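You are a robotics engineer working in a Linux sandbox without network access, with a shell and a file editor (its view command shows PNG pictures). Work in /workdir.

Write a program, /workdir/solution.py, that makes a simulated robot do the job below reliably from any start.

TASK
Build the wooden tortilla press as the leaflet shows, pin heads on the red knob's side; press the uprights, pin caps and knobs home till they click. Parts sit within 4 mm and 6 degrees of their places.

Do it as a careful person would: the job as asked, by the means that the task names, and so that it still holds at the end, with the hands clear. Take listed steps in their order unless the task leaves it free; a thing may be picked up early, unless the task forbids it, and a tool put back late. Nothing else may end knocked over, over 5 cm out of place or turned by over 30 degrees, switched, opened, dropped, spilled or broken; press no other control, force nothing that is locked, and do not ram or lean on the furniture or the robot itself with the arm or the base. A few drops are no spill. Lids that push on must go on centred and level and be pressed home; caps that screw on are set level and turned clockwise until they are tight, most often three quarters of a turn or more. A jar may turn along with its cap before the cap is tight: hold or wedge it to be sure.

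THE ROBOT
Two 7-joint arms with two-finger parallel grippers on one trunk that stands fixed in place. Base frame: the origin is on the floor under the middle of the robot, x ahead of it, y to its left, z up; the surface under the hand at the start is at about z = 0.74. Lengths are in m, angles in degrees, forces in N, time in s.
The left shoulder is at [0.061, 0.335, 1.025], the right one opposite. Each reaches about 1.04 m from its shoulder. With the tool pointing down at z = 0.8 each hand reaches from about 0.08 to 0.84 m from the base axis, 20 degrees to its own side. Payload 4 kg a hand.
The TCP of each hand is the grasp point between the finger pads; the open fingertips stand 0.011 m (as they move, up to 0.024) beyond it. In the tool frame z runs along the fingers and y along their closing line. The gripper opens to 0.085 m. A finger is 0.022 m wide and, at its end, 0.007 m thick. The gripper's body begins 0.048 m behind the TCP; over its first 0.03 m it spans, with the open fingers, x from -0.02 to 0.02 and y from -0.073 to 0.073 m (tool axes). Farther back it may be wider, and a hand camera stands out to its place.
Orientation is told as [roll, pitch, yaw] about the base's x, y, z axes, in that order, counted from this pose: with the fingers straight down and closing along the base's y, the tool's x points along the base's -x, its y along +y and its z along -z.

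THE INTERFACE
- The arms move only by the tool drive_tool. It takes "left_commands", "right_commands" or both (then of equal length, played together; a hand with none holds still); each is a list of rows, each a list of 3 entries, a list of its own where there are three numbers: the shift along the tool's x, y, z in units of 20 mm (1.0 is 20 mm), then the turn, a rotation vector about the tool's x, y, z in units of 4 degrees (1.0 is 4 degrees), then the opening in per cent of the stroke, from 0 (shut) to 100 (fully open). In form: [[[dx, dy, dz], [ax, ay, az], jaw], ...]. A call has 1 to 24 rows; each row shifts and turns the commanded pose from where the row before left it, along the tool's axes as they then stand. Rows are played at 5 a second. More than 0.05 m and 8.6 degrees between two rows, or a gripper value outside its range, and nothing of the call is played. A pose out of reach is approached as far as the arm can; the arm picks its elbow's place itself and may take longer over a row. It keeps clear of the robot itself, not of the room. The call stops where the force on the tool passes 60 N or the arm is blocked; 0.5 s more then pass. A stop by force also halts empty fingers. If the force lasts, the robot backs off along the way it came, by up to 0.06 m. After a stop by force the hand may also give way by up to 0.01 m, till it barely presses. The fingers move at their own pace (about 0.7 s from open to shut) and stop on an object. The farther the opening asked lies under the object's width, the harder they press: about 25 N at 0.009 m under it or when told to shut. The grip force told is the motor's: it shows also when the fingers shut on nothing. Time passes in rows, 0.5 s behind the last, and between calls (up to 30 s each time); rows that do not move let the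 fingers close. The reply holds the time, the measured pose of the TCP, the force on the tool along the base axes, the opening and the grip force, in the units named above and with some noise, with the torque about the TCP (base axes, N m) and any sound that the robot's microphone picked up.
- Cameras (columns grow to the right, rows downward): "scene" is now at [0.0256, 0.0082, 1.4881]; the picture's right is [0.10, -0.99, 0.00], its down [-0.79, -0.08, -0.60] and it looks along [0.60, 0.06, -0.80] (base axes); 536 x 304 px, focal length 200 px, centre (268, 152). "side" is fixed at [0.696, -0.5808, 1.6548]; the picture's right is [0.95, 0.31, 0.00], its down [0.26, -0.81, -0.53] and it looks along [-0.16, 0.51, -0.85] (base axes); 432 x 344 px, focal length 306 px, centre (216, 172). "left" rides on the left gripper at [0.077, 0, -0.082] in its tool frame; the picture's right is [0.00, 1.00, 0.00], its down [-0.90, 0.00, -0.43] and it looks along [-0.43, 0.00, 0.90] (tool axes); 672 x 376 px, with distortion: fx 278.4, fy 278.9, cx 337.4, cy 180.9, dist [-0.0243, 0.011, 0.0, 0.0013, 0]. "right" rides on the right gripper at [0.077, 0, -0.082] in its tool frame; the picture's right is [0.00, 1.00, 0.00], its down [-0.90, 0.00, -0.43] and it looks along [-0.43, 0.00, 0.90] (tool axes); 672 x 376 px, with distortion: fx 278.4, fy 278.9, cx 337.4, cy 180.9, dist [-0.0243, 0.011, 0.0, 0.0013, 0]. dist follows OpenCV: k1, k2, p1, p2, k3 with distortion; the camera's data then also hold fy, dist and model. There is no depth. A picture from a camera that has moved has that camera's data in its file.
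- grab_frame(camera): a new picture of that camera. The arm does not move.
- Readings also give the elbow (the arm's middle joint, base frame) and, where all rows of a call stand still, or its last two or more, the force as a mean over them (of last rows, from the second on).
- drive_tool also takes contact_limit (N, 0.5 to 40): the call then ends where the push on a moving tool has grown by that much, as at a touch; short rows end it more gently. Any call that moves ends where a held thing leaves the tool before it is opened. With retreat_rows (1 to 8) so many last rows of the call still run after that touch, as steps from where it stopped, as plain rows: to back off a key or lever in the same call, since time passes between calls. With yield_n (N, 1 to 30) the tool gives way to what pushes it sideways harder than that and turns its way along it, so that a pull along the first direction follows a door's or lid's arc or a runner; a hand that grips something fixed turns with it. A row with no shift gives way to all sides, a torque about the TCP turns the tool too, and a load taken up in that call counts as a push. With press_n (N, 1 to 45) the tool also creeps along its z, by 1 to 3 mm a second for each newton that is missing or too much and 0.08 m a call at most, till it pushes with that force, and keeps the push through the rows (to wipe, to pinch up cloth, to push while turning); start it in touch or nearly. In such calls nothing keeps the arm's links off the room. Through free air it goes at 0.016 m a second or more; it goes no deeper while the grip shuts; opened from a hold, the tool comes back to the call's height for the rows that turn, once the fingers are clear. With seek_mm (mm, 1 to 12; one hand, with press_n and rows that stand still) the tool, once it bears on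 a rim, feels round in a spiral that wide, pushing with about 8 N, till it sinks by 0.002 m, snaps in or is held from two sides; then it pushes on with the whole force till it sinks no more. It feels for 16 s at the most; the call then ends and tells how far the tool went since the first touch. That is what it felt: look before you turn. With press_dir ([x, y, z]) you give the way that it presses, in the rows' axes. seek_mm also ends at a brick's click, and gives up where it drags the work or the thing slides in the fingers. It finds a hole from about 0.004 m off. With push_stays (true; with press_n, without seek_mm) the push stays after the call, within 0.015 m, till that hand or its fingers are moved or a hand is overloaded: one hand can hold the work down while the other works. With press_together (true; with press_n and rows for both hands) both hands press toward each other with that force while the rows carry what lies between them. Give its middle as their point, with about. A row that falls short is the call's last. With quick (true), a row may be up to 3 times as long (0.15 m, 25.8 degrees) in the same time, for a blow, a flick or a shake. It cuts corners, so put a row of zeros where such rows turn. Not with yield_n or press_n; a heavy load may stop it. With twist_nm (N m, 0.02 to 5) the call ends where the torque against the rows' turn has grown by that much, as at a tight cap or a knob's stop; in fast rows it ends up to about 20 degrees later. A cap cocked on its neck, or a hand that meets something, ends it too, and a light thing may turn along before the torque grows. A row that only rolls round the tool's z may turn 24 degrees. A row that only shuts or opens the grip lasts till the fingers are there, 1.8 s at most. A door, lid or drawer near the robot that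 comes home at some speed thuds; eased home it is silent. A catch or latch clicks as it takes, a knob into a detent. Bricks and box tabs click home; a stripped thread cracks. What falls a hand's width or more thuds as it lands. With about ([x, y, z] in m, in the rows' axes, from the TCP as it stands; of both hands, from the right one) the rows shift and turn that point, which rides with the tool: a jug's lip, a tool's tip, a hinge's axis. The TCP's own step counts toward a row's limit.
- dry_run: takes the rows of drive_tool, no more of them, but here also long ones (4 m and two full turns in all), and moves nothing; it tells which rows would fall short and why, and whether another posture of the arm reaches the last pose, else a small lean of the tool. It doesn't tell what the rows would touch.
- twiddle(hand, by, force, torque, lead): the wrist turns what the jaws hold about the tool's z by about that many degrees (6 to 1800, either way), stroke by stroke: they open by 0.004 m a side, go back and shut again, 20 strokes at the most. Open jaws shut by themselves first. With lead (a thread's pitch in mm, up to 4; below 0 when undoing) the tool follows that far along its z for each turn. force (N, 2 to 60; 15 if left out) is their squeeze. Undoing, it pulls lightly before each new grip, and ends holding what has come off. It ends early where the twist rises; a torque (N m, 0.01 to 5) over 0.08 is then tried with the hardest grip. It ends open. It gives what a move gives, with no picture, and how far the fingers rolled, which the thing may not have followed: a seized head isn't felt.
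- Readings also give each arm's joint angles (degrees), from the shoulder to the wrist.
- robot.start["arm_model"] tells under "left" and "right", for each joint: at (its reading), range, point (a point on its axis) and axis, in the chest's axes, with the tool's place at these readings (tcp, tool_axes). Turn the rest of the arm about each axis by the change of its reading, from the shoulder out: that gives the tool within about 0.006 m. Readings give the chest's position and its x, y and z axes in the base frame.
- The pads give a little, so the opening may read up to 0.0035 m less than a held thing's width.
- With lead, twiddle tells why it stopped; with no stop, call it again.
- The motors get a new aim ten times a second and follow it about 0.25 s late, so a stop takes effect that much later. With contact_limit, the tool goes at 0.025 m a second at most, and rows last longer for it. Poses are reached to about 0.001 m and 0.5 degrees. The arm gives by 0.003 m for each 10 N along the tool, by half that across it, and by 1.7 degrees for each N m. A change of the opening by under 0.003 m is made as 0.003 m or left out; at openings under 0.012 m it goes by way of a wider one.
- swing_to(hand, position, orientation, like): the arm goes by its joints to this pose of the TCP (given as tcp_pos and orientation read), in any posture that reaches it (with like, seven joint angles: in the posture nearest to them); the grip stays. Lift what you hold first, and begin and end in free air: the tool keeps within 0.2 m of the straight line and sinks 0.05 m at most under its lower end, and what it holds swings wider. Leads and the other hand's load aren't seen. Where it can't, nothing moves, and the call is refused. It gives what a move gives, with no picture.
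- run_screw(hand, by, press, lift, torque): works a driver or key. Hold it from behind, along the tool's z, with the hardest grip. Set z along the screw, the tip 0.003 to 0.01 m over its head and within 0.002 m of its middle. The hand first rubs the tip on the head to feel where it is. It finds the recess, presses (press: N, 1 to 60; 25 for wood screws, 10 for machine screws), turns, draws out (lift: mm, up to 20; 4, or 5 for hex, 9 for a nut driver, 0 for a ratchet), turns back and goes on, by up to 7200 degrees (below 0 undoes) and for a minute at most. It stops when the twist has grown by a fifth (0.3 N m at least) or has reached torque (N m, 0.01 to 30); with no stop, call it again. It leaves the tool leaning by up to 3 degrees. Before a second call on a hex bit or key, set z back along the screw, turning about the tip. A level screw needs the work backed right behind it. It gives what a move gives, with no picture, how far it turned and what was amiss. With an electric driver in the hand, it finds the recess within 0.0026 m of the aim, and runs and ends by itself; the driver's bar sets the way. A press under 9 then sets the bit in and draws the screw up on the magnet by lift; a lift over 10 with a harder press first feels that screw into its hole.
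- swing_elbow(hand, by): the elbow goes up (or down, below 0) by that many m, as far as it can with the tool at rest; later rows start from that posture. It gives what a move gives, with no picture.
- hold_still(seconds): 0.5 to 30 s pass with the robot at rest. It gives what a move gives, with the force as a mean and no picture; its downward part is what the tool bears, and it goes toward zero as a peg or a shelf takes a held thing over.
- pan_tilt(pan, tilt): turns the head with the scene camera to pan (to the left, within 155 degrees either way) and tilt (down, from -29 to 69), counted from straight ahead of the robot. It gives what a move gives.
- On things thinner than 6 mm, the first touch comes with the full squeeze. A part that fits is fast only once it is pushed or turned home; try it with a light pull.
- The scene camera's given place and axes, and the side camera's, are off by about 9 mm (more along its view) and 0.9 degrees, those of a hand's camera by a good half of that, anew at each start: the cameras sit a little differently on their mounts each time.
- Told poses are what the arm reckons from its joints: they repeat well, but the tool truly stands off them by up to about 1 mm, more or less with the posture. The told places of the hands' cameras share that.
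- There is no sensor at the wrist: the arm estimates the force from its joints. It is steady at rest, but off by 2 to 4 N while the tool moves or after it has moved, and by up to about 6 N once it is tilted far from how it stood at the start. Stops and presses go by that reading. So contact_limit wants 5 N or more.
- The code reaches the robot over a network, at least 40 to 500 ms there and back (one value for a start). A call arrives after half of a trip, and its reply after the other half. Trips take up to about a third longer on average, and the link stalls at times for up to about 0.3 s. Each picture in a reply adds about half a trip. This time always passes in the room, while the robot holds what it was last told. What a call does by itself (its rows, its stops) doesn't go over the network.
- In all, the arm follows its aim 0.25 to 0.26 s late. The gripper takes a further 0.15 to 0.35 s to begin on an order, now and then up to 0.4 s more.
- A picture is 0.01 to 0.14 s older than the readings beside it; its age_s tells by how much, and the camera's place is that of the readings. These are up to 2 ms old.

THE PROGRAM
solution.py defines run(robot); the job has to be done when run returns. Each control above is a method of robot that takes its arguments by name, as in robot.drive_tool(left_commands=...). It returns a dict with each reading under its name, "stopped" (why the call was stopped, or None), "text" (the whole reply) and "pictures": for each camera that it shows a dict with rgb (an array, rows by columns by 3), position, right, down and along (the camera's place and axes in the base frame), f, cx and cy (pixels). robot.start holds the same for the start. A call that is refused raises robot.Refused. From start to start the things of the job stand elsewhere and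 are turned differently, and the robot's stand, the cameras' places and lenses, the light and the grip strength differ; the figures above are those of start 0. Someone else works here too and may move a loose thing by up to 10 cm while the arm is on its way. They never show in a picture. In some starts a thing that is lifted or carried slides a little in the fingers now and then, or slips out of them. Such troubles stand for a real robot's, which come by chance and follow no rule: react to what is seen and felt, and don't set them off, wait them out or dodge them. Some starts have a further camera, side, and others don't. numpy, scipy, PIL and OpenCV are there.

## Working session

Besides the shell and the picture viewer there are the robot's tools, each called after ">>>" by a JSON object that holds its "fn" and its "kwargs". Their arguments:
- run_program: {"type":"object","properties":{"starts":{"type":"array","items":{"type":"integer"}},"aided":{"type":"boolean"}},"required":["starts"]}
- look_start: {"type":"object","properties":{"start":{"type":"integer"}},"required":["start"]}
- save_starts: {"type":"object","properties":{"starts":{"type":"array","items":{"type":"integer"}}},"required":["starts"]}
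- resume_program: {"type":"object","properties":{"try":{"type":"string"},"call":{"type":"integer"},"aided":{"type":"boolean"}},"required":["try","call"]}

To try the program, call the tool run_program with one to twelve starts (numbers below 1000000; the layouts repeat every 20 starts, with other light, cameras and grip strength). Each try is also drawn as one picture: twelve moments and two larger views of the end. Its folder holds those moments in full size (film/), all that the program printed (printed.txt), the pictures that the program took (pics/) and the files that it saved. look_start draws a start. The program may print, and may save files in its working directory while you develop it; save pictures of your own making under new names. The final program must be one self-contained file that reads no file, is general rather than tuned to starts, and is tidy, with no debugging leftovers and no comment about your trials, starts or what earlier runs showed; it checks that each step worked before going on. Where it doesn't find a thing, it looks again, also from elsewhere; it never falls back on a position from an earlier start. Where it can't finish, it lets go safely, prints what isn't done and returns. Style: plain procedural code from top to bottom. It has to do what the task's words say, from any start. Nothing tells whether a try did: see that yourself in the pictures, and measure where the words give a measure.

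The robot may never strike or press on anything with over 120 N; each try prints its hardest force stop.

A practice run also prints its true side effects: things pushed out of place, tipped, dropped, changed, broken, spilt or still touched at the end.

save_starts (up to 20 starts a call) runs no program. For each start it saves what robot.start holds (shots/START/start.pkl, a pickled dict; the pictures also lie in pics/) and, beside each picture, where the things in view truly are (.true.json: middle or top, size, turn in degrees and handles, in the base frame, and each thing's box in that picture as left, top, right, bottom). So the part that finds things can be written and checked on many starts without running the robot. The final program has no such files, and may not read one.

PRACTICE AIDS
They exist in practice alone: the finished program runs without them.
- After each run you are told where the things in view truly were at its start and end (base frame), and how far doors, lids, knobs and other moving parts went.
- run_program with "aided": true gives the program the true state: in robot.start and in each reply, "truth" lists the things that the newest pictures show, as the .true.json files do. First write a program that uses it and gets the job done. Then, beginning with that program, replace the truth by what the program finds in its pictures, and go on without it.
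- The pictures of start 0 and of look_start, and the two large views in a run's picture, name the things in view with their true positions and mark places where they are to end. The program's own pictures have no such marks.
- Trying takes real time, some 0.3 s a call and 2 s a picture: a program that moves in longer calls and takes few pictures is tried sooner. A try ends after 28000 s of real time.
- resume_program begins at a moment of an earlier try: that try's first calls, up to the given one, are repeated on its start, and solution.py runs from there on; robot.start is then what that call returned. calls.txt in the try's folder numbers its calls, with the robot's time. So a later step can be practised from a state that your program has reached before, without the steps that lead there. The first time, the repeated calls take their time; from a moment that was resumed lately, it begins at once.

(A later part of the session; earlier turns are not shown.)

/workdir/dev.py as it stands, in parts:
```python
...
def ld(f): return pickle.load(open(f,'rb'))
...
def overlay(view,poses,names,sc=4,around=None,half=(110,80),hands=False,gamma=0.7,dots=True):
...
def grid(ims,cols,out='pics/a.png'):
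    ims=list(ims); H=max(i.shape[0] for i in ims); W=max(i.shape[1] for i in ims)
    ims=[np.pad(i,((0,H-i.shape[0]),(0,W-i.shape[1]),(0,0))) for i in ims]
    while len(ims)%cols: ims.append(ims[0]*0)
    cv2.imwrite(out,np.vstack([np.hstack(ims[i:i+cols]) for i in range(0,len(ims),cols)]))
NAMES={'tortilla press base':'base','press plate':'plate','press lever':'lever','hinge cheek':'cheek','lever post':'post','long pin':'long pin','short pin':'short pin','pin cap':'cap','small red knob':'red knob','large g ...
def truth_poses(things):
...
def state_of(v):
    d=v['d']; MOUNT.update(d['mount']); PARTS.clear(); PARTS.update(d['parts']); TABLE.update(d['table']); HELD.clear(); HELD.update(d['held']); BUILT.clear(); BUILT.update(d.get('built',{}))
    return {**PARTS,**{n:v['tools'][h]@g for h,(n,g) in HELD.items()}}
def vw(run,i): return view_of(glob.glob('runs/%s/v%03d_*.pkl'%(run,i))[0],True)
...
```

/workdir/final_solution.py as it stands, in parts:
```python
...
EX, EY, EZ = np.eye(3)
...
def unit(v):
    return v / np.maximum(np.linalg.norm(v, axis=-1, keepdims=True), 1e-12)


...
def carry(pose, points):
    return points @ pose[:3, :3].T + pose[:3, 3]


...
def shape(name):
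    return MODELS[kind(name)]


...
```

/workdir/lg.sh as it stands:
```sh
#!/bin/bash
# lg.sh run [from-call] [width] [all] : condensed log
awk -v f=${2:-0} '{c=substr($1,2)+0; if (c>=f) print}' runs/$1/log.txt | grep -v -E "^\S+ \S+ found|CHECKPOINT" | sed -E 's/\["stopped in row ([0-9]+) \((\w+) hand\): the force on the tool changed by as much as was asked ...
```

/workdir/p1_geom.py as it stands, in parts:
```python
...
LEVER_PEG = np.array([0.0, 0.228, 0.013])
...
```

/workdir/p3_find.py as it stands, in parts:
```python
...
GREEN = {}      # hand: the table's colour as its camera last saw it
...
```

View /workdir/pics/a.png

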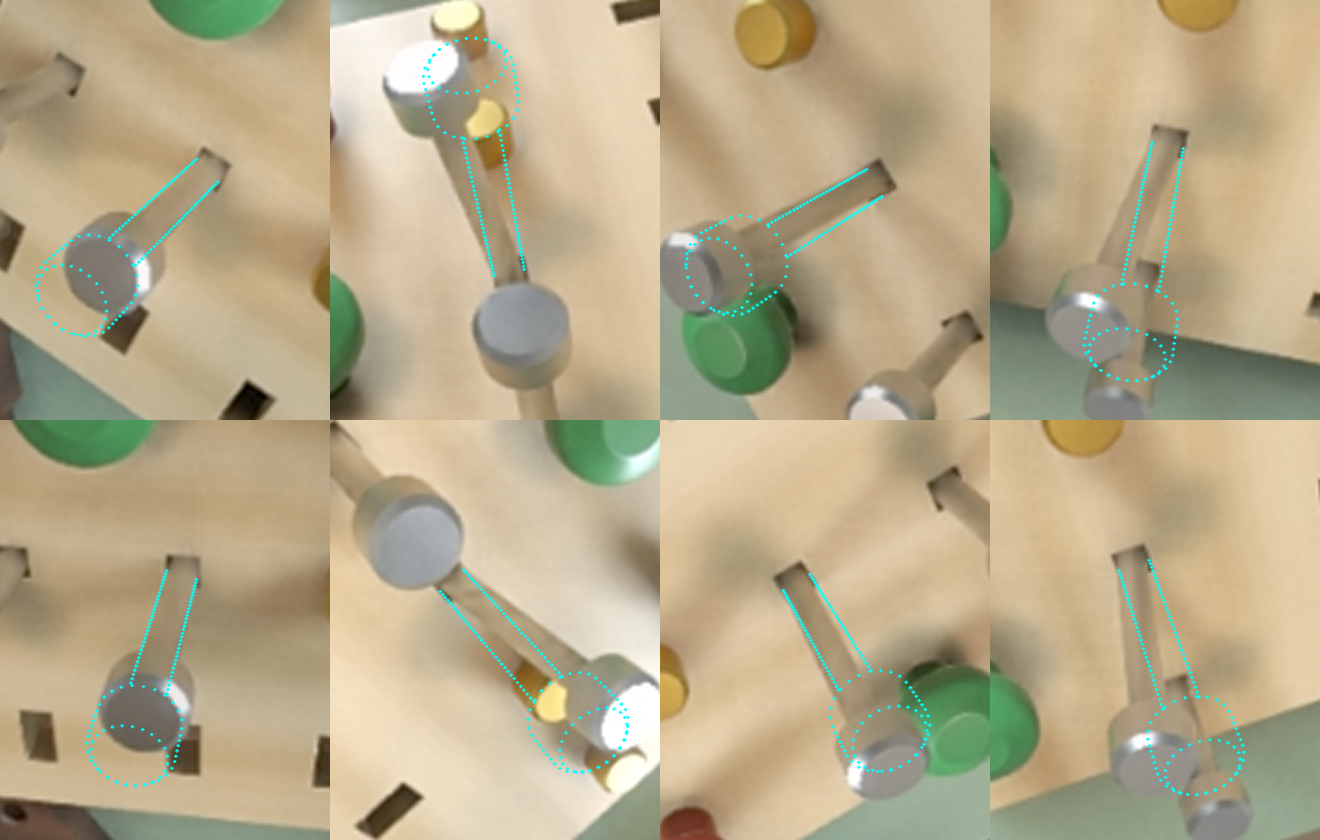

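```bash
cd /workdir; ./lg.sh 036_start200 255 200 1 | sed -n '1,75p' | grep -v "^ "
```

```text
[257 509s/67] confirm base 0.5227 [0.4 0.3]
[257 509s/67] sight 40 base err [-1. 1.7 0.1] tilt 0/0 
[263 520s/67] pushed [0. 0. 0.3] [0. -0.] [0.8 -3.2 1.6]
[268 526s/68] confirm base 0.6465 [0.5 0.1]
[268 526s/68] sight 41 base err [-1.2 0.2 0.2] tilt 0/0 
[268 526s/68] confirm long pin 0.5473 [0.9 0.1]
[268 526s/68] sits long pin [0.7 0.4 -0.1] [0. -0.1] long pin err [-0.5 0.7 0.5] tilt 90/90
[268 526s/68] STEP 4 cap
[268 526s/69] take cap 1 left cost 3.1272 lean 45 45 open 0.036 False
[276 546s/70] confirm cap 1 0.7883 [1.5 0.1]
[276 546s/70] sight 42 cap 1 err [-0.6 -0.7 -0.1] tilt 0/0 
[281 557s/70] shut 0.0221 42.6 [-0.2 -0.9 -0.5]
[284 559s/70] grip cap 1 0.1795 [0.2 0. 0.3] [-0. 0.2 0. ]
[284 559s/70] grip again cap 1 0.5143 [-5.5 -0. 5.4] [-0. 3.9 0. ]
[291 572s/72] grip across cap 1 0.6671 [0.5 -0.1 -0. ] [-0. 0.1 0. ] 44
[291 572s/72] sight 43 cap 1 err [-0.4 -0.5 -0.8] tilt 0/1
[291 572s/72] bring cap 1 1.1103 0.03 52
[296 582s/72] grip cap 1 0.3033 [0.1 -0. 0.1] [-0. 0.1 0. ]
[296 582s/73] grip again cap 1 0.611 [-3. 0.1 7.2] [-0. -8.9 0. ]
[303 599s/74] grip across cap 1 0.663 [0.1 -0. 0.1] [-0. 0.1 0. ] 46
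[303 599s/74] sight 45 cap 1 err [0.4 -1.5 -0.1] tilt 90/90
[305 606s/74] poke long pin right 45 1.3066
[308 609s/75] confirm base 0.6571 [0.3 0.3]
[308 609s/75] sight 47 base err [-0.9 0.2 0.3] tilt 0/0 
[314 619s/75] pushed [0. 0. -0.4] [0. -0.] [0.2 -1. 2.3]
[316 621s/75] grip cap 1 0.2244 [-0.1 0. 0.1] [0. 0.2 -0. ]
[316 621s/75] grip again cap 1 0.6331 [-3.2 -0. 7.2] [-0. -8.8 0. ]
[316 621s/75] confirm base 0.6841 [0.9 0.3]
[316 621s/75] sight 48 base err [-0.1 0.6 0. ] tilt 0/0 cap 1 err [-4.8 -2.3 -8.9] tilt 82/91
[323 631s/76] grip cap 1 0.603 [-0. -0.2 0.2] [0. 0.5 0. ]
[323 631s/76] sight 49 cap 1 err [-4.6 -3.7 -9. ] tilt 90/98
[323 631s/76] confirm base 0.6579 [0.3 0. ]
[327 639s/76] felt [-0.5 0.6 5.7] [0.4 0.3] [-1.3 6.3 1.2]
[328 641s/76] pressed [0.4 1.7 2.2] [0.5 0.2] [-2.2 8.9 2.7]
[330 642s/76] base check 0.6984
[331 646s/76] squeeze 14 (([0.1, 11.4, 6.1]), ([0.9, -6.9, 0. ]), ([0.6649, 0.0814, 0.8143])) (([-3.4, -15.4, 4.1]), ([-0.9, 6.9, -0. ]), ([0.6707, -0.079 , 0.8018]))
[332 648s/76] squeeze 22 (([-3.8, 20.8, 8.8]), ([3.2, -16.4, 1.9]), ([0.6683, 0.0789, 0.8166])) (([-0.3, -19.8, 2.3]), ([-3.4, 13.6, 0.8]), ([0.6697, -0.0746, 0.802 ]))
[333 651s/76] squeeze 29 (([-3.4, 23.8, 4.3]), ([4. , -24.5, 5.2]), ([0.669 , 0.0731, 0.8166])) (([-2. , -28. , 3.3]), ([-4.8, 21.4, 0.7]), ([0.6701, -0.0747, 0.8021]))
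[334 654s/76] squeeze 36 (([-3. , 28.6, 8.2]), ([5.4, -34.7, 6.2]), ([0.6722, 0.0654, 0.8207])) (([-0.5, -35.2, 3. ]), ([-7.5, 28.7, 1.1]), ([0.6702, -0.0739, 0.8023]))
[335 656s/76] squeeze 42 (([-6.6, 36.3, 11.3]), ([7.5, -45.4, 9.1]), ([0.6731, 0.0621, 0.8236])) (([-0.9, -41.1, 5.8]), ([-9.8, 35.3, 1.3]), ([0.6703, -0.0737, 0.8025]))
[336 659s/76] squeeze 46 (([0.1, -7.7, 1.5]), ([7.9, -54.3, 13.6]), ([0.6671, 0.0163, 0.8286])) (([-4.4, 6. , 1.1]), ([-12.6, 41. , 3. ]), ([0.649 , -0.0264, 0.8057]))
[337 664s/76] squeeze 46 (([-3.7, 16.1, 2.8]), ([11.7, -85.2, 13.2]), ([0.6762, 0.006 , 0.8237])) (([2.2, -18.6, 0.8]), ([-17.1, 70.2, 2.3]), ([0.6589, -0.0187, 0.8028]))
[338 664s/76] REFUSED the rows must be a list of 1 to 24 entries
[338 664s/76] TROUBLE the rows must be a list of 1 to 24 entries Traceback (most recent call last):
[357 695s/78] confirm base 0.1979 [0.9 0.8]
[357 695s/84] confirm base 0.8567 [42.7 10.8]
[357 695s/84] confirm plate 0.7046 [0.5 0. ]
[357 695s/84] STEP 3 long pin
[363 711s/84] grip cap 1 0.0 [-0.3 -0.1 -0.2] [0. 0.2 -0. ]
[368 719s/85] confirm cap 1 0.006 [1. 0.]
[368 719s/85] TROUBLE the cap 1 isn't where it was 
[397 763s/88] confirm base 0.8128 [0.1 0.1]
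[397 763s/89] confirm plate 0.6531 [0.3 0.2]
[397 763s/89] confirm block 0.8563 [0.5 0. ]
[397 763s/89] confirm board 0.9064 [13.5 1.2]
[397 763s/89] confirm lever 0.2675 [2.8 1.2]
[397 763s/90] confirm post 1 0.9189 [0.6 0.5]
[397 763s/90] confirm post 2 0.872 [0.8 0.3]
[397 763s/90] confirm short pin 0.8659 [0.5 0.7]
[397 763s/90] confirm cap 2 0.6999 [0.6 0.6]
[397 763s/90] confirm red knob 0.76 [0.6 1.2]
[397 763s/90] confirm green knob 0.7361 [0.7 0.2]
[417 802s/92] confirm base 0.7761 [0.7 0.1]
[417 802s/93] confirm long pin 0.6512 [0.7 0.2]
[435 834s/99] make out lever [0.5194 0.1675 0.758 ] [0.93 0.93 0.93 0.92 0.92 0.92]
[435 834s/99] hunted lever 0.9281 lever err [-0.1 0.6 0.1] tilt 0/0
[453 871s/102] make out cap 1 [0.5282 0.2454 0.758 ] [0.73 0.73 0.71 0.71 0.7 0.68]
[453 871s/103] hunted cap 1 0.7288 cap 1 err [0.3 0.8 -0. ] tilt 179/180
[453 871s/103] STEP 3 long pin
[455 885s/103] swing_to {'hand': 'left'} []
[460 896s/103] poke long pin right 47 1.3316
[463 899s/104] confirm base 0.644 [0.8 0.2]
[463 899s/104] sight 74 base err [-0.7 0.4 0.1] tilt 0/0 
[467 907s/104] pushed [0. -0. -0.3] [-0. 0.] [1.9 -1.8 1.9]
[472 913s/104] confirm base 0.7536 [0.3 0. ]
```

```bash
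cd /workdir; cat > q.py <<'E'
from dev import *
run='036_start200'
GREEN.update(ld(sorted(glob.glob('runs/%s/ck*.pkl'%run))[0])['GREEN'])
ims=[]
for i in (43,45,48,49):
    v=vw(run,i); W=state_of(v); c=carry(W['cap 1'],shape('cap 1')['middle'])
    ims.append(overlay(v,W,['cap 1'],sc=3,around=c,half=(55,60)))
run='036_start201'
import re
print(open('runs/%s/log.txt'%run).read().split('STEP 11')[1][:2500])
grid(ims,4)
E
python3 q.py | grep -v CHECK | cut -c1-200 | head -24;  ./lg.sh 036_start201 930 200 1 | head -32
```

```text
 green knob
[774 1137s/127] take green knob left cost 0.2105 lean 38 38 open 0.056 False
[781 1152s/128] confirm green knob 0.767 [1.1 0.1]
[781 1152s/128] sight 118 green knob err [-0.3 -1.1 -0.2] tilt 0/0 
[788 1162s/128] shut 0.0409 27.2 [-0.6  2.2  1.1]
[791 1164s/128] grip green knob 0.6207 [-0.2 -0.   0.1] [ 0. -1.  0.]
[791 1164s/128] sight 119  green knob err [-0.2 -0.9  0.3] tilt 0/0
[791 1164s/128] bring green knob 0.1533 0.05 37
[795 1169s/128] grip green knob 0.1778 [0.2 0.  0.2] [-0. -0.  0.]
[795 1169s/129] confirm base 0.764 [1.4 0.5]
[795 1169s/129] sight 120 base err [ 0.4 -0.6 -0.1] tilt 0/0 green knob err [-3.  -0.3 -0.8] tilt 0/18
[801 1176s/129] grip green knob 0.1945 [ 0.  -0.1  0.1] [ 0. -0. -0.]
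[801 1176s/130] sight 121  green knob err [-2.5 -0.5 -0.4] tilt 0/18
[801 1176s/130] confirm base 0.7354 [0.6 0.2]
[801 1176s/130] confirm lever 0.6142 [0.1 0.1]
[803 1179s/130]    drive_tool {'contact_limit': 7} ["stopped in row 3 (left hand): the force on the tool changed by as much as was asked; the commanded pose now lies on the row's line, as far along as
[803 1179s/130] felt [-0.5 -0.1 13.1] [ 0.5 -0.3] [0.1 1.9 3.6]
[813 1194s/132] across green knob [ 56. 122. 198. 246.] [ 1.2  0.1 -3.1] [ -0.1 -10.    0. ] [2.1 0.7] 123
[813 1194s/132] now [-2.   2.4 21.7] [ 7.4 -7.4] lever err [ 0.7 -0.5  0.1] tilt 0/0 green knob err [-2.3 -1.   2.2] tilt 10/19
[817 1200s/132]    drive_tool {'contact_limit': 7} ["stopped in row 2 (left hand): the force on the tool changed by as much as was asked; the commanded pose now lies on the row's line, as far along as
[817 1200s/132] felt [ 0.4  0.3 16. ] [-0.1  0.4] [1.8 0.9 2. ]
[818 1203s/132] pressed [-0.2  0.6 15.9] [ 0.2 -0.1] [-0.6  2.2 10.1]
[822 1207s/132]    drive_tool {'contact_limit': 7} ["stopped in row 3 (left hand): the force on the tool changed by as much as was asked; the commanded pose now lies on the row's line, as far along as
[822 1207s/132] felt [-1.1  1.3 14.7] [-0.  -0.1] [-0.6  1.2  1.6]
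[932 1383s/168] make out green knob [0.5748 -0.1323 0.78 ] [0.69 0.69 0.69 0.68 0.67 0.65]
[932 1383s/168] hunted green knob 0.6924 green knob err [0.2 0.6 0.5] tilt 64/66
[932 1383s/168] STEP 11 green knob
[932 1383s/169] take green knob right cost 0.2499 lean 30 35 open 0.056 False
[937 1392s/170] confirm green knob 0.878 [0.3 0. ]
[937 1392s/170] sight 141 green knob err [0.3 0.9 0.3] tilt 64/66 
[945 1404s/170] shut 0.0412 27.0 [0.3 1.2 -0.7]
[948 1406s/170] grip green knob 0.8257 [-0.4 0.2 -1. ] [0. 0. 0.]
[948 1406s/170] sight 142 green knob err [-0.6 0.7 1.1] tilt 65/66
[948 1406s/170] bring green knob 0.1376 0.05 30
[952 1411s/170] grip green knob 0.6058 [0.5 -0. -0.3] [0. -0.1 0. ]
[952 1411s/170] confirm base 0.6436 [1. 0.1]
[952 1411s/170] sight 143 base err [-0.4 -0.1 0.5] tilt 0/0 green knob err [-0. -0.2 1.7] tilt 0/1
[960 1420s/171] grip green knob 0.7267 [0.4 0. -0.3] [0. -0. 0.]
[960 1420s/171] sight 144 green knob err [-0.3 -0.3 1.7] tilt 0/1
[960 1420s/171] confirm base 0.637 [0.1 0. ]
[960 1420s/171] confirm lever 0.4855 [1. 0.2]
[964 1426s/171] felt [0.8 0.5 1.2] [0.2 -0.1] [-1.6 -0.2 4.3]
[966 1426s/171] base check 0.6371
[967 1429s/171] pressed home [5.1 0.4 -42.1] [-0. 0.6] [-2.1 4.9 9.7]
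[970 1435s/172] {} ['heard: thud, thud, thud, thud']
[972 1436s/172] confirm base 0.2179 [2.7 1.3]
[972 1436s/172] TROUBLE the base isn't where it was 
[1003 1474s/176] confirm base 0.3269 [3. 0.5]
[1003 1474s/196] confirm base 0.6107 [8.1 2.5]
[1003 1474s/196] confirm lever 0.2877 [1.9 0.1]
[1003 1474s/197] confirm plate 0.5119 [0.8 0.3]
[1003 1474s/197] confirm block 0.9626 [0.4 0. ]
[1003 1474s/197] confirm board 0.8198 [0.1 0. ]
[1023 1526s/200] confirm base 0.5842 [1. 0.1]
[1023 1526s/200] confirm green knob 0.0 [0.9 0. ]
[1032 1556s/202] swing_to {'hand': 'left'} []
```

View /workdir/pics/a.png

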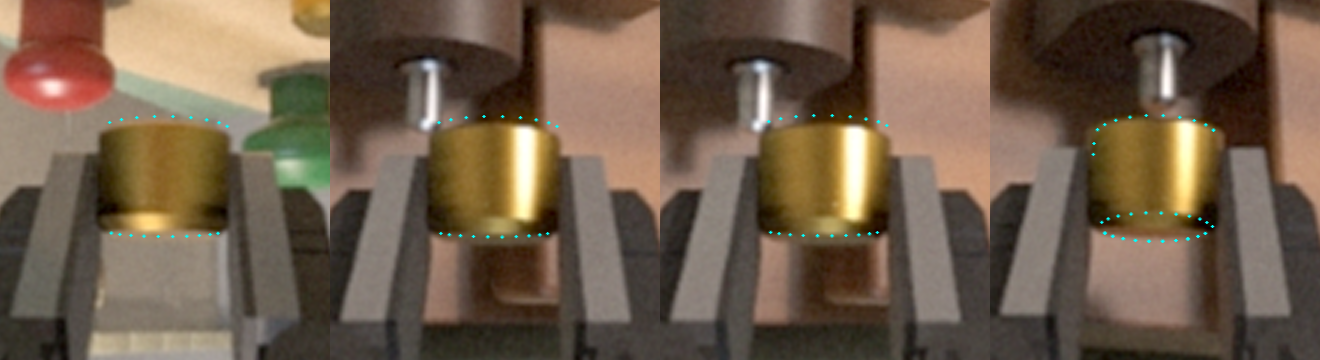

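```bash
cd /workdir; cat > q.py <<'E'
from dev import *
run='036_start201'
GREEN.update(ld(sorted(glob.glob('runs/%s/ck*.pkl'%run))[0])['GREEN'])
ims=[]
for i in (119,120,122,123,143,144,145,146):
    v=vw(run,i); W=state_of(v); 
    T={t['name']:(t['centre'],t['yaw'],t['tilt']) for t in v['d']['r']['truth']}
    print(i,v['d']['call'],T.get('press lever'),T.get('tortilla press base'),T.get('large green knob'), 'est lever',carry(W['lever'],shape('lever')['middle']),np.degrees(np.arctan2(W['lever'][1,0],W['lever'][0,0])).round(1))
    c=carry(W['green knob'],shape('green knob')['middle']) if 'green knob' in W else carry(W['lever'],LEVER_PEG)
    ims.append(overlay(v,W,[n for n in ('green knob','lever') if n in W],sc=1.6,around=c,half=(105,120)))
grid(ims,4)
E
python3 q.py; grep -n "def look_across" -A22 p4_arm.py; sed -n 150,215p p1_geom.py
```

```text
119 791 ([0.588, 0.103, 0.838], 96.0, 0) ([0.596, 0.104, 0.756], 97.0, 0) ([0.555, -0.26, 0.835], -90.0, 0) est lever [0.5873 0.1031 0.8386] 96.7
120 795 ([0.588, 0.103, 0.838], 96.0, 0) ([0.596, 0.104, 0.756], 97.0, 0) ([0.48, 0.09, 0.906], -113.0, 18) est lever [0.5873 0.1031 0.8386] 96.7
122 806 ([0.587, 0.103, 0.838], 97.0, 0) ([0.596, 0.104, 0.756], 97.0, 0) ([0.481, 0.091, 0.882], -114.0, 18) est lever [0.5878 0.1019 0.8382] 96.0
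123 811 ([0.587, 0.103, 0.838], 97.0, 0) ([0.596, 0.104, 0.756], 97.0, 0) ([0.481, 0.091, 0.882], -114.0, 19) est lever [0.5878 0.1019 0.8382] 96.0
143 952 ([0.589, 0.094, 0.838], 101.0, 1) ([0.597, 0.104, 0.756], 97.0, 0) ([0.479, 0.09, 0.905], -84.0, 1) est lever [0.5876 0.1039 0.838 ] 97.2
144 960 ([0.589, 0.094, 0.838], 101.0, 1) ([0.597, 0.104, 0.756], 97.0, 0) ([0.48, 0.09, 0.879], -84.0, 1) est lever [0.5883 0.1034 0.8385] 97.2
145 966 ([0.589, 0.095, 0.838], 101.0, 0) ([0.597, 0.104, 0.756], 97.0, 0) ([0.479, 0.09, 0.863], -84.0, 1) est lever [0.5882 0.1028 0.8386] 97.0
146 972 ([0.591, 0.086, 0.838], 103.0, 1) ([0.598, 0.096, 0.756], 99.0, 0) ([0.016, 1.534, 0.024], 135.0, 116) est lever [0.5882 0.1028 0.8386] 97.0
510:def look_across(hand):
511-    """A picture of the held part by the other hand's camera, from across this one's line of sight;
512-    None if the other hand is at work or can't get there."""
513-    other = OTHER[hand]
514-    if tool(other)[2, 3] < TABLE["z"] + 0.16:
515-        return None
516-    points = carry(tool(hand) @ HELD[hand][1], shape(load(hand))["at"])
517-    target = points.mean(0)
518-    in_the_way = placed_solids(PARTS, PARTS) + [(tool(hand), solid(body)) for body in finger_bodies(gap(hand)) + HAND_BODIES]
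519-    rays = unit(np.array([(x, y, -slope) for x, y in circle(1, 12) for slope in (0.4, 0.9, 1.8)]))
520-    prices = (3 * np.abs(rays @ unit(target - (tool(hand) @ MOUNT[hand])[:3, 3])) + rays[:, 1] * ARM[other]["side"]
521-              + [4 * hidden(points, target - 0.25 * ray, in_the_way, 0.001).mean() for ray in rays])
522-    set_jaws(other, STROKE)
523-    near, far = view_poses(other, target, 0.21, rays, prices), view_poses(other, target, 0.29, rays, prices + 0.4)
524-    view = snap(other) if go_to_best(other, *map(np.concatenate, zip(near, far))) else None
525-    park(other)
526-    return view

SINK_RADIUS = 0.0062
TENON = 0.018
CHEEK_X, POST_X, SLOT_Y = 0.034, 0.022, 0.110
CHEEK_HOLE, POST_HOLE = 0.020, 0.060
BASE_THICK, BLOCK_THICK, BOARD_THICK = 0.032, 0.028, 0.006
PLATE_PEG = np.array([0.057, -0.0575, 0.020])
LEVER_PEG = np.array([0.0, 0.228, 0.013])
PEG_HEIGHT = 0.012
PIN_HEAD = 0.014
PIN_SHAFT = {"long pin": 0.099, "short pin": 0.075}
CAP_HEIGHT = 0.016
SOCKET_X, SOCKET_Y = (-0.085, -0.028, 0.028, 0.085), 0.07


def upright(hole):
    arch = [(-0.018, 0), (0.018, 0)] + [(y, hole + z) for y, z in circle(0.018) if z > -1e-9]
    tenon = box((-0.006, 0.006), (-0.012, 0.012), (-TENON, 0.002))
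    return model("dark", [slab(0.009, arch), tenon], bore(0.009, 0, hole))


def stud(colour, height, bodies=(), marks=()):
    """A pin's head or its cap: a short cylinder with a flat, chamfered end."""
    end = (0.0095, height)
    return model(colour, [lathe((0.011, 0), (0.011, height - 0.0019), end), *bodies], [*mark(lathe(end), EZ), *marks])


def pin(shaft):
    step = 0.011 - shaft
    return stud("steel", PIN_HEAD, [lathe((0.005, 0.001), (0.005, step + 0.001), (0.004, step)),
                                    lathe((0.0036, step + 0.001), (0.0036, 0.002 - shaft), (0.002, -shaft))])


def knob(colour, *head):
    return model(colour, [lathe((0.011, 0), (0.011, head[0][1] + 0.001)), lathe(*head)], mark(lathe((0.0043, 0)), -EZ))


def peg(at):
    return lathe((0.004, -0.001), (0.004, PEG_HEIGHT)) + at


MODELS = {
    "base": model("wood", [box((-0.09, 0.09), (-0.14, 0.14), (-BASE_THICK, 0))],
                  [e for s in (-1, 1) for e in slot(s * CHEEK_X, SLOT_Y) + slot(s * POST_X, -SLOT_Y)], 0.005),
    "plate": model("wood", [box((-0.085, 0.085), (-0.085, 0.085), (0, 0.020)),
                            box((-0.012, 0.012), (-0.070, 0.074), (0.019, 0.047)),
                            slab(0.024, [(0.0665, 0.004), (0.0665, 0.036)] + list(circle(0.016) + (SLOT_Y, CHEEK_HOLE))),
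                            peg(PLATE_PEG)], bore(0.024, SLOT_Y, CHEEK_HOLE), 0.004),
    "lever": model("wood", [slab(0.012, [(0.250, -0.013), (0.250, 0.013)] + list(circle(0.013))), peg(LEVER_PEG)],
                   bore(0.012, 0, 0), 0.004),
    "cheek": upright(CHEEK_HOLE),
    "post": upright(POST_HOLE),
    "long pin": pin(PIN_SHAFT["long pin"]),
    "short pin": pin(PIN_SHAFT["short pin"]),
    "cap": stud("brass", CAP_HEIGHT, marks=mark(lathe((0.004, 0)), -EZ)),
    "red knob": knob("red", (0.0114, 0.015), (0.0138, 0.020), (0.0137, 0.022), (0.0124, 0.025), (0.0085, 0.0278)),
    "green knob": knob("green", (0.018, 0.0175), (0.021, 0.0212), (0.021, 0.0255), (0.0197, 0.030), (0.0105, 0.0358)),
    "block": model("pale", [box((-0.115, 0.115), (-0.105, 0.105), (-BLOCK_THICK, 0))],
                   [e for x in SOCKET_X for e in slot(x, SOCKET_Y, (0.0067, 0.0127))], 0.005),
    "board": model("white", [box((-0.135, 0.135), (-0.15, 0.15), (-BOARD_THICK, 0))], (), 0.008),
    "leaflet": model("white", [slab(0.21, [(0, 0), (0.135, 0.265), (0.193, 0)])], (), 0.01),
}


def kind(name):
    return name.rstrip(" 12")
```

View /workdir/pics/a.png

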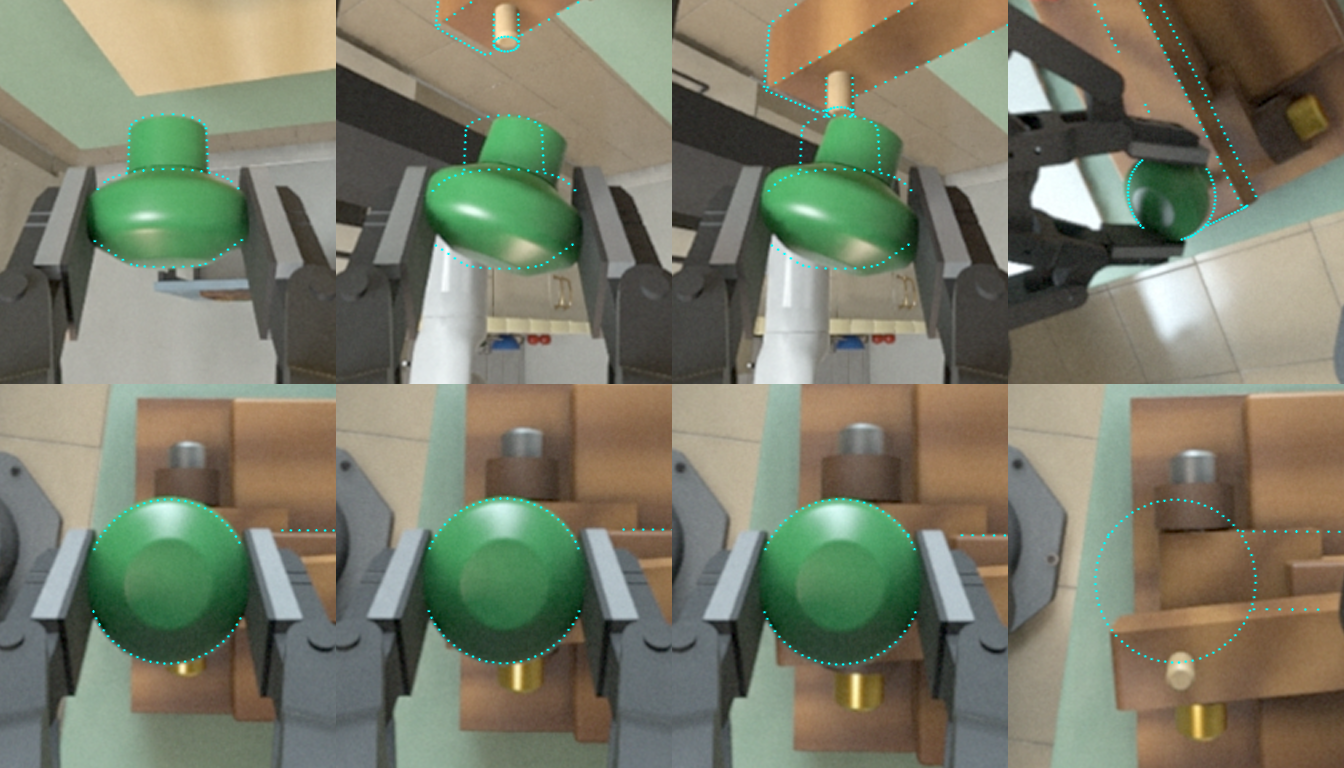

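```bash
cd /workdir; cat > q.py <<'E'
from dev import *
import os
for d in sorted(glob.glob('runs/03[2-6]_start*')):
    if 'built' not in open(d+'/printed.txt').read(): continue
    fs=sorted(glob.glob(d+'/v*.pkl')); T={}
    for f in fs[-4:]:
        new={}
        for t in ld(f)['r'].get('truth',[]): new.setdefault(t['name'],[]).append(t)
        for k,x in new.items():
            if len(x)>=len(T.get(k,[])): T[k]=x
    try:
        c=np.array([t['centre'] for t in T['hinge cheek']]); p=np.array([t['centre'] for t in T['lever post']])
        assert len(c)==2 and len(p)==2
        y=unit((c.mean(0)-p.mean(0))*(1,1,0)); x=np.cross(y,EZ); o=(c.mean(0)+p.mean(0))/2
        f=lambda n:(np.array(T[n][0]['centre'])-o)@np.array([x,y]).T*1000
        print(d[5:],'lever %s green %s plate %s red %s'%tuple(np.round(v,1) for v in (f('press lever'),f('large green knob')-(0,118),f('press plate'),f('small red knob')-(57,-57.5))))
    except Exception as e: print(d,'?',repr(e))
E
python3 q.py
```

```text
032_start47 lever [0.3 9.3] green [1.4 0.7] plate [ 0.5 20.3] red [1.3 0.8]
032_start52 lever [-0.8  9. ] green [-1.3  1. ] plate [-0.2 21. ] red [0.3 0.3]
032_start53 lever [1.3 9.7] green [1.2 0.8] plate [ 0.6 20.7] red [1.5 0.6]
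032_start54 lever [0.1 9.6] green [0.1 0.9] plate [-0.  21.1] red [0.7 0.4]
032_start56 lever [0.4 9.7] green [0.1 0.2] plate [-0.5 20.7] red [ 0.5 -0.2]
032_start57 lever [-0.2  8.5] green [-0.1 -0.5] plate [-0.4 20.5] red [-0.9 -1. ]
032_start58 lever [-0.3  9.7] green [0.1 1.4] plate [-0.3 20.9] red [-0.3  0.1]
033_start60 lever [0.1 8. ] green [ 0.3 -0.3] plate [-0.4 21.2] red [0.3 0.8]
033_start61 lever [0.  8.8] green [0.7 0.2] plate [-0.9 20.9] red [ 0.4 -0.1]
033_start62 lever [1.1 9.6] green [3.4 1. ] plate [-0.8 21.5] red [0.9 0.9]
033_start63 lever [0.8 9.2] green [ 1.3 -0.3] plate [-0.  20.3] red [ 1.4 -0.8]
033_start64 lever [0.4 8.6] green [-0.6 -0. ] plate [-0.2 20.3] red [0.8 0.4]
033_start65 lever [0.3 9.1] green [0.6 0.7] plate [ 1.1 20.2] red [3.7 0.6]
033_start66 lever [-0.4  8.3] green [-1.1 -0.6] plate [ 0.3 21.3] red [ 0.6 -0.1]
033_start68 lever [0.3 9.1] green [-1.3  0.4] plate [ 1.  21.1] red [3.7 1.4]
033_start69 lever [1.2 9.4] green [0.9 0.9] plate [-1.4 21.2] red [-0.4  0. ]
033_start70 lever [-0. 10.] green [-1.  1.] plate [-1. 20.] red [-0.  -0.5]
033_start71 lever [-1.5  9. ] green [-2. -0.] plate [-0.6 21. ] red [-0.2 -0.2]
033_start75 lever [0.5 9. ] green [1.6 0.3] plate [-1.1 21. ] red [-0.8 -0.5]
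034_start67 lever [0.5 9.3] green [-1.2  0.5] plate [-0.4 20.3] red [1.  0.2]
034_start72 lever [1.1 8.8] green [2.6 0. ] plate [-0.5 20.7] red [0.4 0.1]
034_start73 lever [1.3 9.7] green [1.2 0.8] plate [-1.4 20.8] red [-0.5  0.7]
034_start74 lever [0.1 9.6] green [-0.4  0.6] plate [-0.9 20.8] red [0.4 0.2]
034_start76 lever [-0.2  9.6] green [1.1 0.5] plate [-1.1 20.6] red [-0.7 -0.2]
034_start77 lever [0.7 7.6] green [ 2.  -1.1] plate [-0.2 20.5] red [ 1.4 -0. ]
034_start78 lever [-1.3  9.9] green [-3.   0.9] plate [-1.3 21.1] red [-0.1  1. ]
034_start80 lever [0.2 9.6] green [0.7 1.3] plate [-0.5 20.7] red [0.4 0.5]
034_start81 lever [-1.   8.1] green [-2.2 -0.7] plate [-1.6 20.4] red [-1.5 -0.4]
034_start82 lever [1.4 7.9] green [ 1.5 -0.8] plate [ 0.5 20.8] red [2.2 1.4]
034_start86 lever [ 0.1 10. ] green [0.9 0.6] plate [ 0.2 20.1] red [ 1.1 -0.2]
035_start79 lever [-0.9  8.5] green [-1.  -0.1] plate [-0.1 20.8] red [1.6 0.2]
036_start200 lever [0.3 9.9] green [0.4 1.3] plate [-0.3 20.6] red [0.3 0.3]
036_start202 lever [0.5 9.8] green [0.5 1. ] plate [-2.1 20.7] red [-1.7 -0.8]
036_start203 lever [-2.1  9.8] green [-4.   0.9] plate [-0.8 20.1] red [-0.2 -1. ]
036_start204 lever [-0.7  9.5] green [-1.9  0.5] plate [-1.3 21.2] red [-0.4 -0.1]
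036_start205 lever [2.5 9.6] green [3.6 0.4] plate [ 0.3 20.4] red [ 1.2 -0.2]
036_start206 lever [-0.8  8.9] green [-0.6  0.4] plate [-0.6 20.9] red [0.7 0. ]
036_start207 lever [-0.3 10. ] green [-0.7  0.3] plate [-1.1 21. ] red [ 0.1 -0.3]
036_start208 lever [0.1 8.1] green [-0.5 -0.8] plate [-0.2 20.2] red [ 0.5 -0.2]
036_start209 lever [-0.7 10.1] green [-1.1  1.6] plate [-2.3 21.7] red [-2.5 -0.3]
036_start210 lever [0.3 8.2] green [-0.  -0.6] plate [-0.3 20.9] red [ 0.4 -0.3]
```

```bash
cd /workdir; cat > q.py <<'E'
from dev import *
for d in 'runs/036_start203 runs/036_start205 runs/033_start62 runs/034_start78 runs/033_start65 runs/033_start68 runs/036_start209'.split():
    fs=sorted(glob.glob(d+'/v*.pkl')); T={}; out=[]; last=None
    steps=[(int(l[1:].split()[0]),l.split()[3]) for l in open(d+'/log.txt') if ' STEP ' in l]
    which='plate' if d[-2:] in('65','68','09') else 'lever'
    for f in fs[30:]:
        D=ld(f); new={}
        for t in D['r'].get('truth',[]): new.setdefault(t['name'],[]).append(t)
        for k,x in new.items():
            if len(x)>=len(T.get(k,[])): T[k]=x
        if which not in D['built'] or len(new.get('hinge cheek',[]))<2 or 'press '+which not in new or 'tortilla press base' not in new: continue
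        c=np.array([t['centre'] for t in T['hinge cheek']]); o=np.array(T['tortilla press base'][0]['centre'])
        y=unit((c.mean(0)-o)*(1,1,0)); x=np.cross(y,EZ)
        st=[s for c_,s in steps if c_<D['call']][-1]
        v=(np.array(T['press '+which][0]['centre'])-o)@x*1000
        g=new.get('large green knob' if which=='lever' else 'small red knob'); e=''
        if g and abs(g[0]['centre'][2]-(0.863 if which=='lever' else 0.807))<0.003 and np.linalg.norm(g[0]['centre']-o)<0.17: e='/k%.1f'%((np.array(g[0]['centre'])-o)@x*1000-57*(which=='plate'))
        if which=='lever' or int(st)<7: out.append('%s:%.1f%s'%(st,v,e))
    print(d[5:],which,' '.join(out))
E
python3 q.py
```

```text
036_start203 lever 8:-0.5 9:-0.5 9:-0.5 9:-0.5 9:-0.5 9:-0.5 9:-0.5 9:-0.5 9:-0.5 10:-0.5 10:-0.5 10:-0.5 10:-0.5 10:-0.5 10:-0.5 10:-0.5 10:-0.5 11:-0.5 11:-0.5 11:-0.5 11:-0.5 11:-0.4/k-1.6 11:-1.7/k-4.1
036_start205 lever 8:2.0 9:2.0 9:2.0 9:2.0 9:2.0 9:2.0 9:2.0 9:2.0 9:2.0 10:2.0 10:2.0 10:2.0 10:2.0 10:2.0 10:2.1 10:2.1 10:2.1 11:2.1 11:2.1 11:2.1 11:2.1 11:2.0/k4.6 11:2.0/k3.6
033_start62 lever 8:1.4 9:1.4 9:1.4 9:1.4 9:1.4 9:1.4 9:1.4 9:1.4 9:1.4 10:1.4 10:1.4 10:1.4 10:1.4 10:1.4 10:1.4 10:1.4 10:1.4 10:1.4 10:1.4 10:1.4 10:1.4 10:1.4 10:1.4 10:1.4 10:1.4 9:1.4 9:1.4 10:1.4 10:1.4 10:1.4 10:1.4 10:1.4 10:1.4 10:1.4 10:1.4 11:1.4 11:1.4 11:1.4 11:1.4 11:1.3/k3.4 11:1.3/k3.4
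034_start78 lever 8:-1.4 9:-1.4 9:-1.4 9:-1.4 9:-1.4 9:-1.4 9:-1.4 9:-1.4 9:-1.4 10:-1.4 10:-1.4 10:-1.4 10:-1.4 10:-1.4 10:-1.4 10:-1.4 10:-1.4 11:-1.4 11:-1.4 11:-1.4 11:-1.4 11:-1.4/k-2.2 11:-1.4/k-3.0
033_start65 plate 2:0.6 3:0.6 3:0.6 3:0.6 3:0.6 3:-0.4 3:-0.4 3:-0.4 3:-0.3 4:-0.3 4:-0.3 4:-0.3 4:-0.3 4:-0.2 4:-0.2 4:-0.1 4:-0.1 5:-0.1 5:-0.1 5:-0.1 5:-0.1 5:-0.1 5:-0.1 5:-0.2/k2.2 5:0.8/k2.2 5:2.9 5:2.9 5:2.9 5:2.9 5:2.9 5:2.9 5:2.9 5:2.9 5:2.9 5:2.9 5:2.9 5:2.9 5:2.9 5:2.9 5:2.9 5:2.9 5:2.9 5:2.9 5:2.9 5:2.9 5:2.9 5:2.9 5:0.9/k4.2 5:0.9/k3.3 6:0.9/k3.3 6:0.9/k3.3 6:0.9/k3.3 6:0.9/k3.3 6:0.9/k3.3 6:0.9/k3.3 6:0.9/k3.3 6:0.9/k3.3
033_start68 plate 2:-1.1 3:-1.1 3:-1.1 3:-1.1 3:-1.1 3:-1.0 3:-1.0 3:-1.0 3:-1.2 4:-1.2 4:-1.2 4:-1.2 4:-1.2 4:-1.1 4:-1.1 4:-1.1 4:-1.1 5:-1.1 5:-1.1 5:-1.1 5:-1.1 5:-1.1 5:-1.1 5:1.5 5:1.5/k2.7 5:1.5/k2.7 5:1.5/k2.7 6:1.5/k2.7 6:1.5/k2.7 6:1.5/k2.7 6:1.5/k2.7 6:1.5/k2.7 6:1.5/k1.7
036_start209 plate 2:-0.4 3:-0.4 3:-0.4 3:-0.4 3:-0.4 3:-0.5 3:-0.5 3:-0.5 3:-0.4 4:-0.4 4:-0.4 4:-0.4 4:-0.4 4:-0.4 4:-0.4 4:-0.4 4:-0.4 5:-0.4 5:-0.4 5:-0.4 5:-0.4 5:-0.4 5:-0.4 5:-1.6/k-2.1 5:-1.6/k-2.1 6:-1.6/k-2.1 6:-1.6/k-2.1 6:-1.6/k-2.1 6:-1.6/k-2.1 6:-1.6/k-2.1 6:-1.6/k-2.1
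```

```bash
cd /workdir; sed -n 1,155p p4_arm.py
```

```text
# ---------------------------------------------------------------- what is known

NOW = {}        # the robot and its latest readings
ARM = {}        # each arm's joints
PARTS = {}      # the pose of every part that is not in a hand
HELD = {}       # hand: (part, its pose in the tool frame)
BUILT = {}      # the parts on the base, and their poses in its frame
LOST = {}       # the last known poses of the parts that are missing
HOME = []       # the parts that are fully in their places, in the order of the steps
TABLE = {"z": 0.74}


def need(condition, trouble):
    if not condition:
        raise RuntimeError(trouble)


def act(control, **arguments):
    NOW.update(getattr(NOW["robot"], control)(**arguments))
    NOW["clicked"] = NOW.get("clicked") or any(told.startswith("heard") and ("snap" in told or "click" in told)
                                               for told in NOW["text"].splitlines())
    return NOW


def tool(hand):
    rotation = Rotation.from_euler("xyz", NOW[hand + "_orientation"], degrees=True).as_matrix()
    return frame(rotation @ TOOL_DOWN, NOW[hand + "_tcp_pos"])


def gap(hand):
    return NOW[hand + "_finger_gap"]


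def force(hand):
    return np.array(NOW[hand + "_force"])


def joints(hand):
    return np.radians(NOW[hand + "_joint angles"])


def load(hand):
    return HELD[hand][0] if hand in HELD else None


def holds_on(hand):
    return abs(gap(hand) - NOW[hand + " grasp"]["width"] + 0.001) < 0.005


def check_hold(hand):
    need(hand not in HELD or holds_on(hand), f"the {load(hand)} has slipped out of the fingers")


def world():
    return {**PARTS, **{name: tool(hand) @ grip for hand, (name, grip) in HELD.items()}}


def snap(hand):
    drive(hand, [], rest=1)
    picture = act("grab_frame", camera=hand)["pictures"][hand]
    tools = {h: tool(h) for h in HANDS}
    axes = np.array([picture["right"], picture["down"], picture["along"]]).T
    tools[hand][:3, :3] = Rotation.from_matrix(axes @ CAMERA_AXES.T).as_matrix()
    return make_view(hand, picture, tools, {h: gap(h) for h in HANDS})


# ---------------------------------------------------------------- the arms' joints

UPPER_ARM, FOREARM, WRIST = 0.4208, 0.3143, 0.3095
SWIVELS = np.radians(np.arange(-40, 81, 10))
STATION_YAWS = (0, 50, -50, 100, -100)


def load_arms(start):
    chest = frame(np.array(start["chest axes"]).T, start["chest position"])
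    for hand in HANDS:
        told = start["arm_model"][hand]
        point, axis = carry(chest, np.array(told["point"])), unit(np.array(told["axis"]) @ chest[:3, :3].T)
        ARM[hand] = {"at": np.radians(told["at"]), "range": np.radians(told["range"]), "point": point, "axis": axis,
                     "tool": chest @ frame(np.array(told["tool_axes"]).T, told["tcp"]),
                     "shoulder": np.append(point[0, :2], point[1, 2]), "sense": np.sign(axis[0, 2]),
                     "side": 1 if hand == "left" else -1}


def forward(hand, angles):
    """For rows of joint angles: the tool's rotation and place, each joint's axis and place."""
    arm, axes, points = ARM[hand], [], []
    rotation, offset = np.tile(np.eye(3), (len(angles), 1, 1)), 0
    for j in range(7):
        axes.append(rotation @ arm["axis"][j])
        points.append(rotation @ arm["point"][j] + offset)
        rotation = rotation @ Rotation.from_rotvec(np.outer(angles[:, j] - arm["at"][j], arm["axis"][j])).as_matrix()
        offset = points[-1] - rotation @ arm["point"][j]
    return rotation @ arm["tool"][:3, :3], rotation @ arm["tool"][:3, 3] + offset, np.stack(axes, 1), np.stack(points, 1)


def follow(hand, angles, paths):
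    """The joint angles along each path, with the least joint motion, as the robot moves them."""
    track = []
    for goal in paths.transpose(1, 0, 2, 3):
        for _ in range(3):
            rotation, place, axes, points = forward(hand, angles)
            error = np.hstack([goal[:, :3, 3] - place, rotvec(goal[:, :3, :3] @ rotation.transpose(0, 2, 1))])
            jacobian = np.concatenate([np.cross(axes, place[:, None] - points), axes], axis=2)
            step = jacobian @ np.linalg.solve(jacobian.transpose(0, 2, 1) @ jacobian + 2e-5 * np.eye(6), error[..., None])
            angles = angles + np.clip(step[..., 0], -0.4, 0.4)
        track.append(np.where(np.abs(error).max(1, keepdims=True) < 0.003, angles, 9.0))
    return np.stack(track, 1)


def leeway(hand, angles):
    """How many degrees each joint is from the end of its useful range."""
    low, high = ARM[hand]["range"].T
    return np.degrees(np.minimum(angles - low, high - angles)) - (0, 15, 0, 8, 0, 0, 0)


def strain(hand, angles):
    """A cost for joints near their ends; infinite where they pass them."""
    margin = leeway(hand, angles)
    cost = (np.maximum(0, 1 - margin / (20, 20, 20, 20, 20, 12, 20)) ** 2).sum(-1)
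    return np.where(margin.min(-1) > 2, cost, np.inf)


def postures(hand, poses):
    """Joint angles that reach each pose, for every swivel of the elbow, and their costs."""
    def angle(a, b, about):
        return np.arctan2((np.cross(a, b) * about).sum(-1), (a * b).sum(-1))

    arm = ARM[hand]
    along, across = poses[:, None, :3, 2], poses[:, None, :3, 1]
    chord = poses[:, None, :3, 3] - WRIST * along - arm["shoulder"]
    span = np.linalg.norm(chord, axis=-1, keepdims=True)
    ahead = (span ** 2 + UPPER_ARM ** 2 - FOREARM ** 2) / (2 * span)
    outward = unit(np.cross(EZ, chord))
    bulge = np.cos(SWIVELS)[:, None] * np.cross(unit(chord), outward) + np.sin(SWIVELS)[:, None] * outward * arm["side"]
    upper = unit(ahead * unit(chord) + np.sqrt(np.maximum(UPPER_ARM ** 2 - ahead ** 2, 1e-8)) * bulge)
    fore = unit(chord - UPPER_ARM * upper)
    shoulder, elbow, wrist = unit(np.cross(EZ, upper)), unit(np.cross(upper, fore)), unit(np.cross(fore, along))
    angles = np.stack([angle(EY, shoulder, EZ) * arm["sense"], angle(EZ, upper, shoulder),
                       -angle(shoulder, elbow, upper) * arm["sense"], angle(upper, fore, elbow),
                       -angle(elbow, wrist, fore) * arm["sense"], angle(fore, along, wrist),
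                       -angle(wrist, -across, along) * arm["sense"]], axis=-1)
    awkward = 0.25 * (SWIVELS - 0.3) ** 2 + np.exp(-(angles[..., 5] / 0.3) ** 2)
    return angles, np.where(span[..., 0] < UPPER_ARM + FOREARM, strain(hand, angles) + awkward, np.inf)


# ---------------------------------------------------------------- free space

CELL, MAP_CORNER, MAP_CELLS = 0.0015, np.array([0.0, -0.9]), (800, 1200)
MARGINS = (0.0015, 0.0045, 0.009, 0.018)
CLOUDS = {}
```

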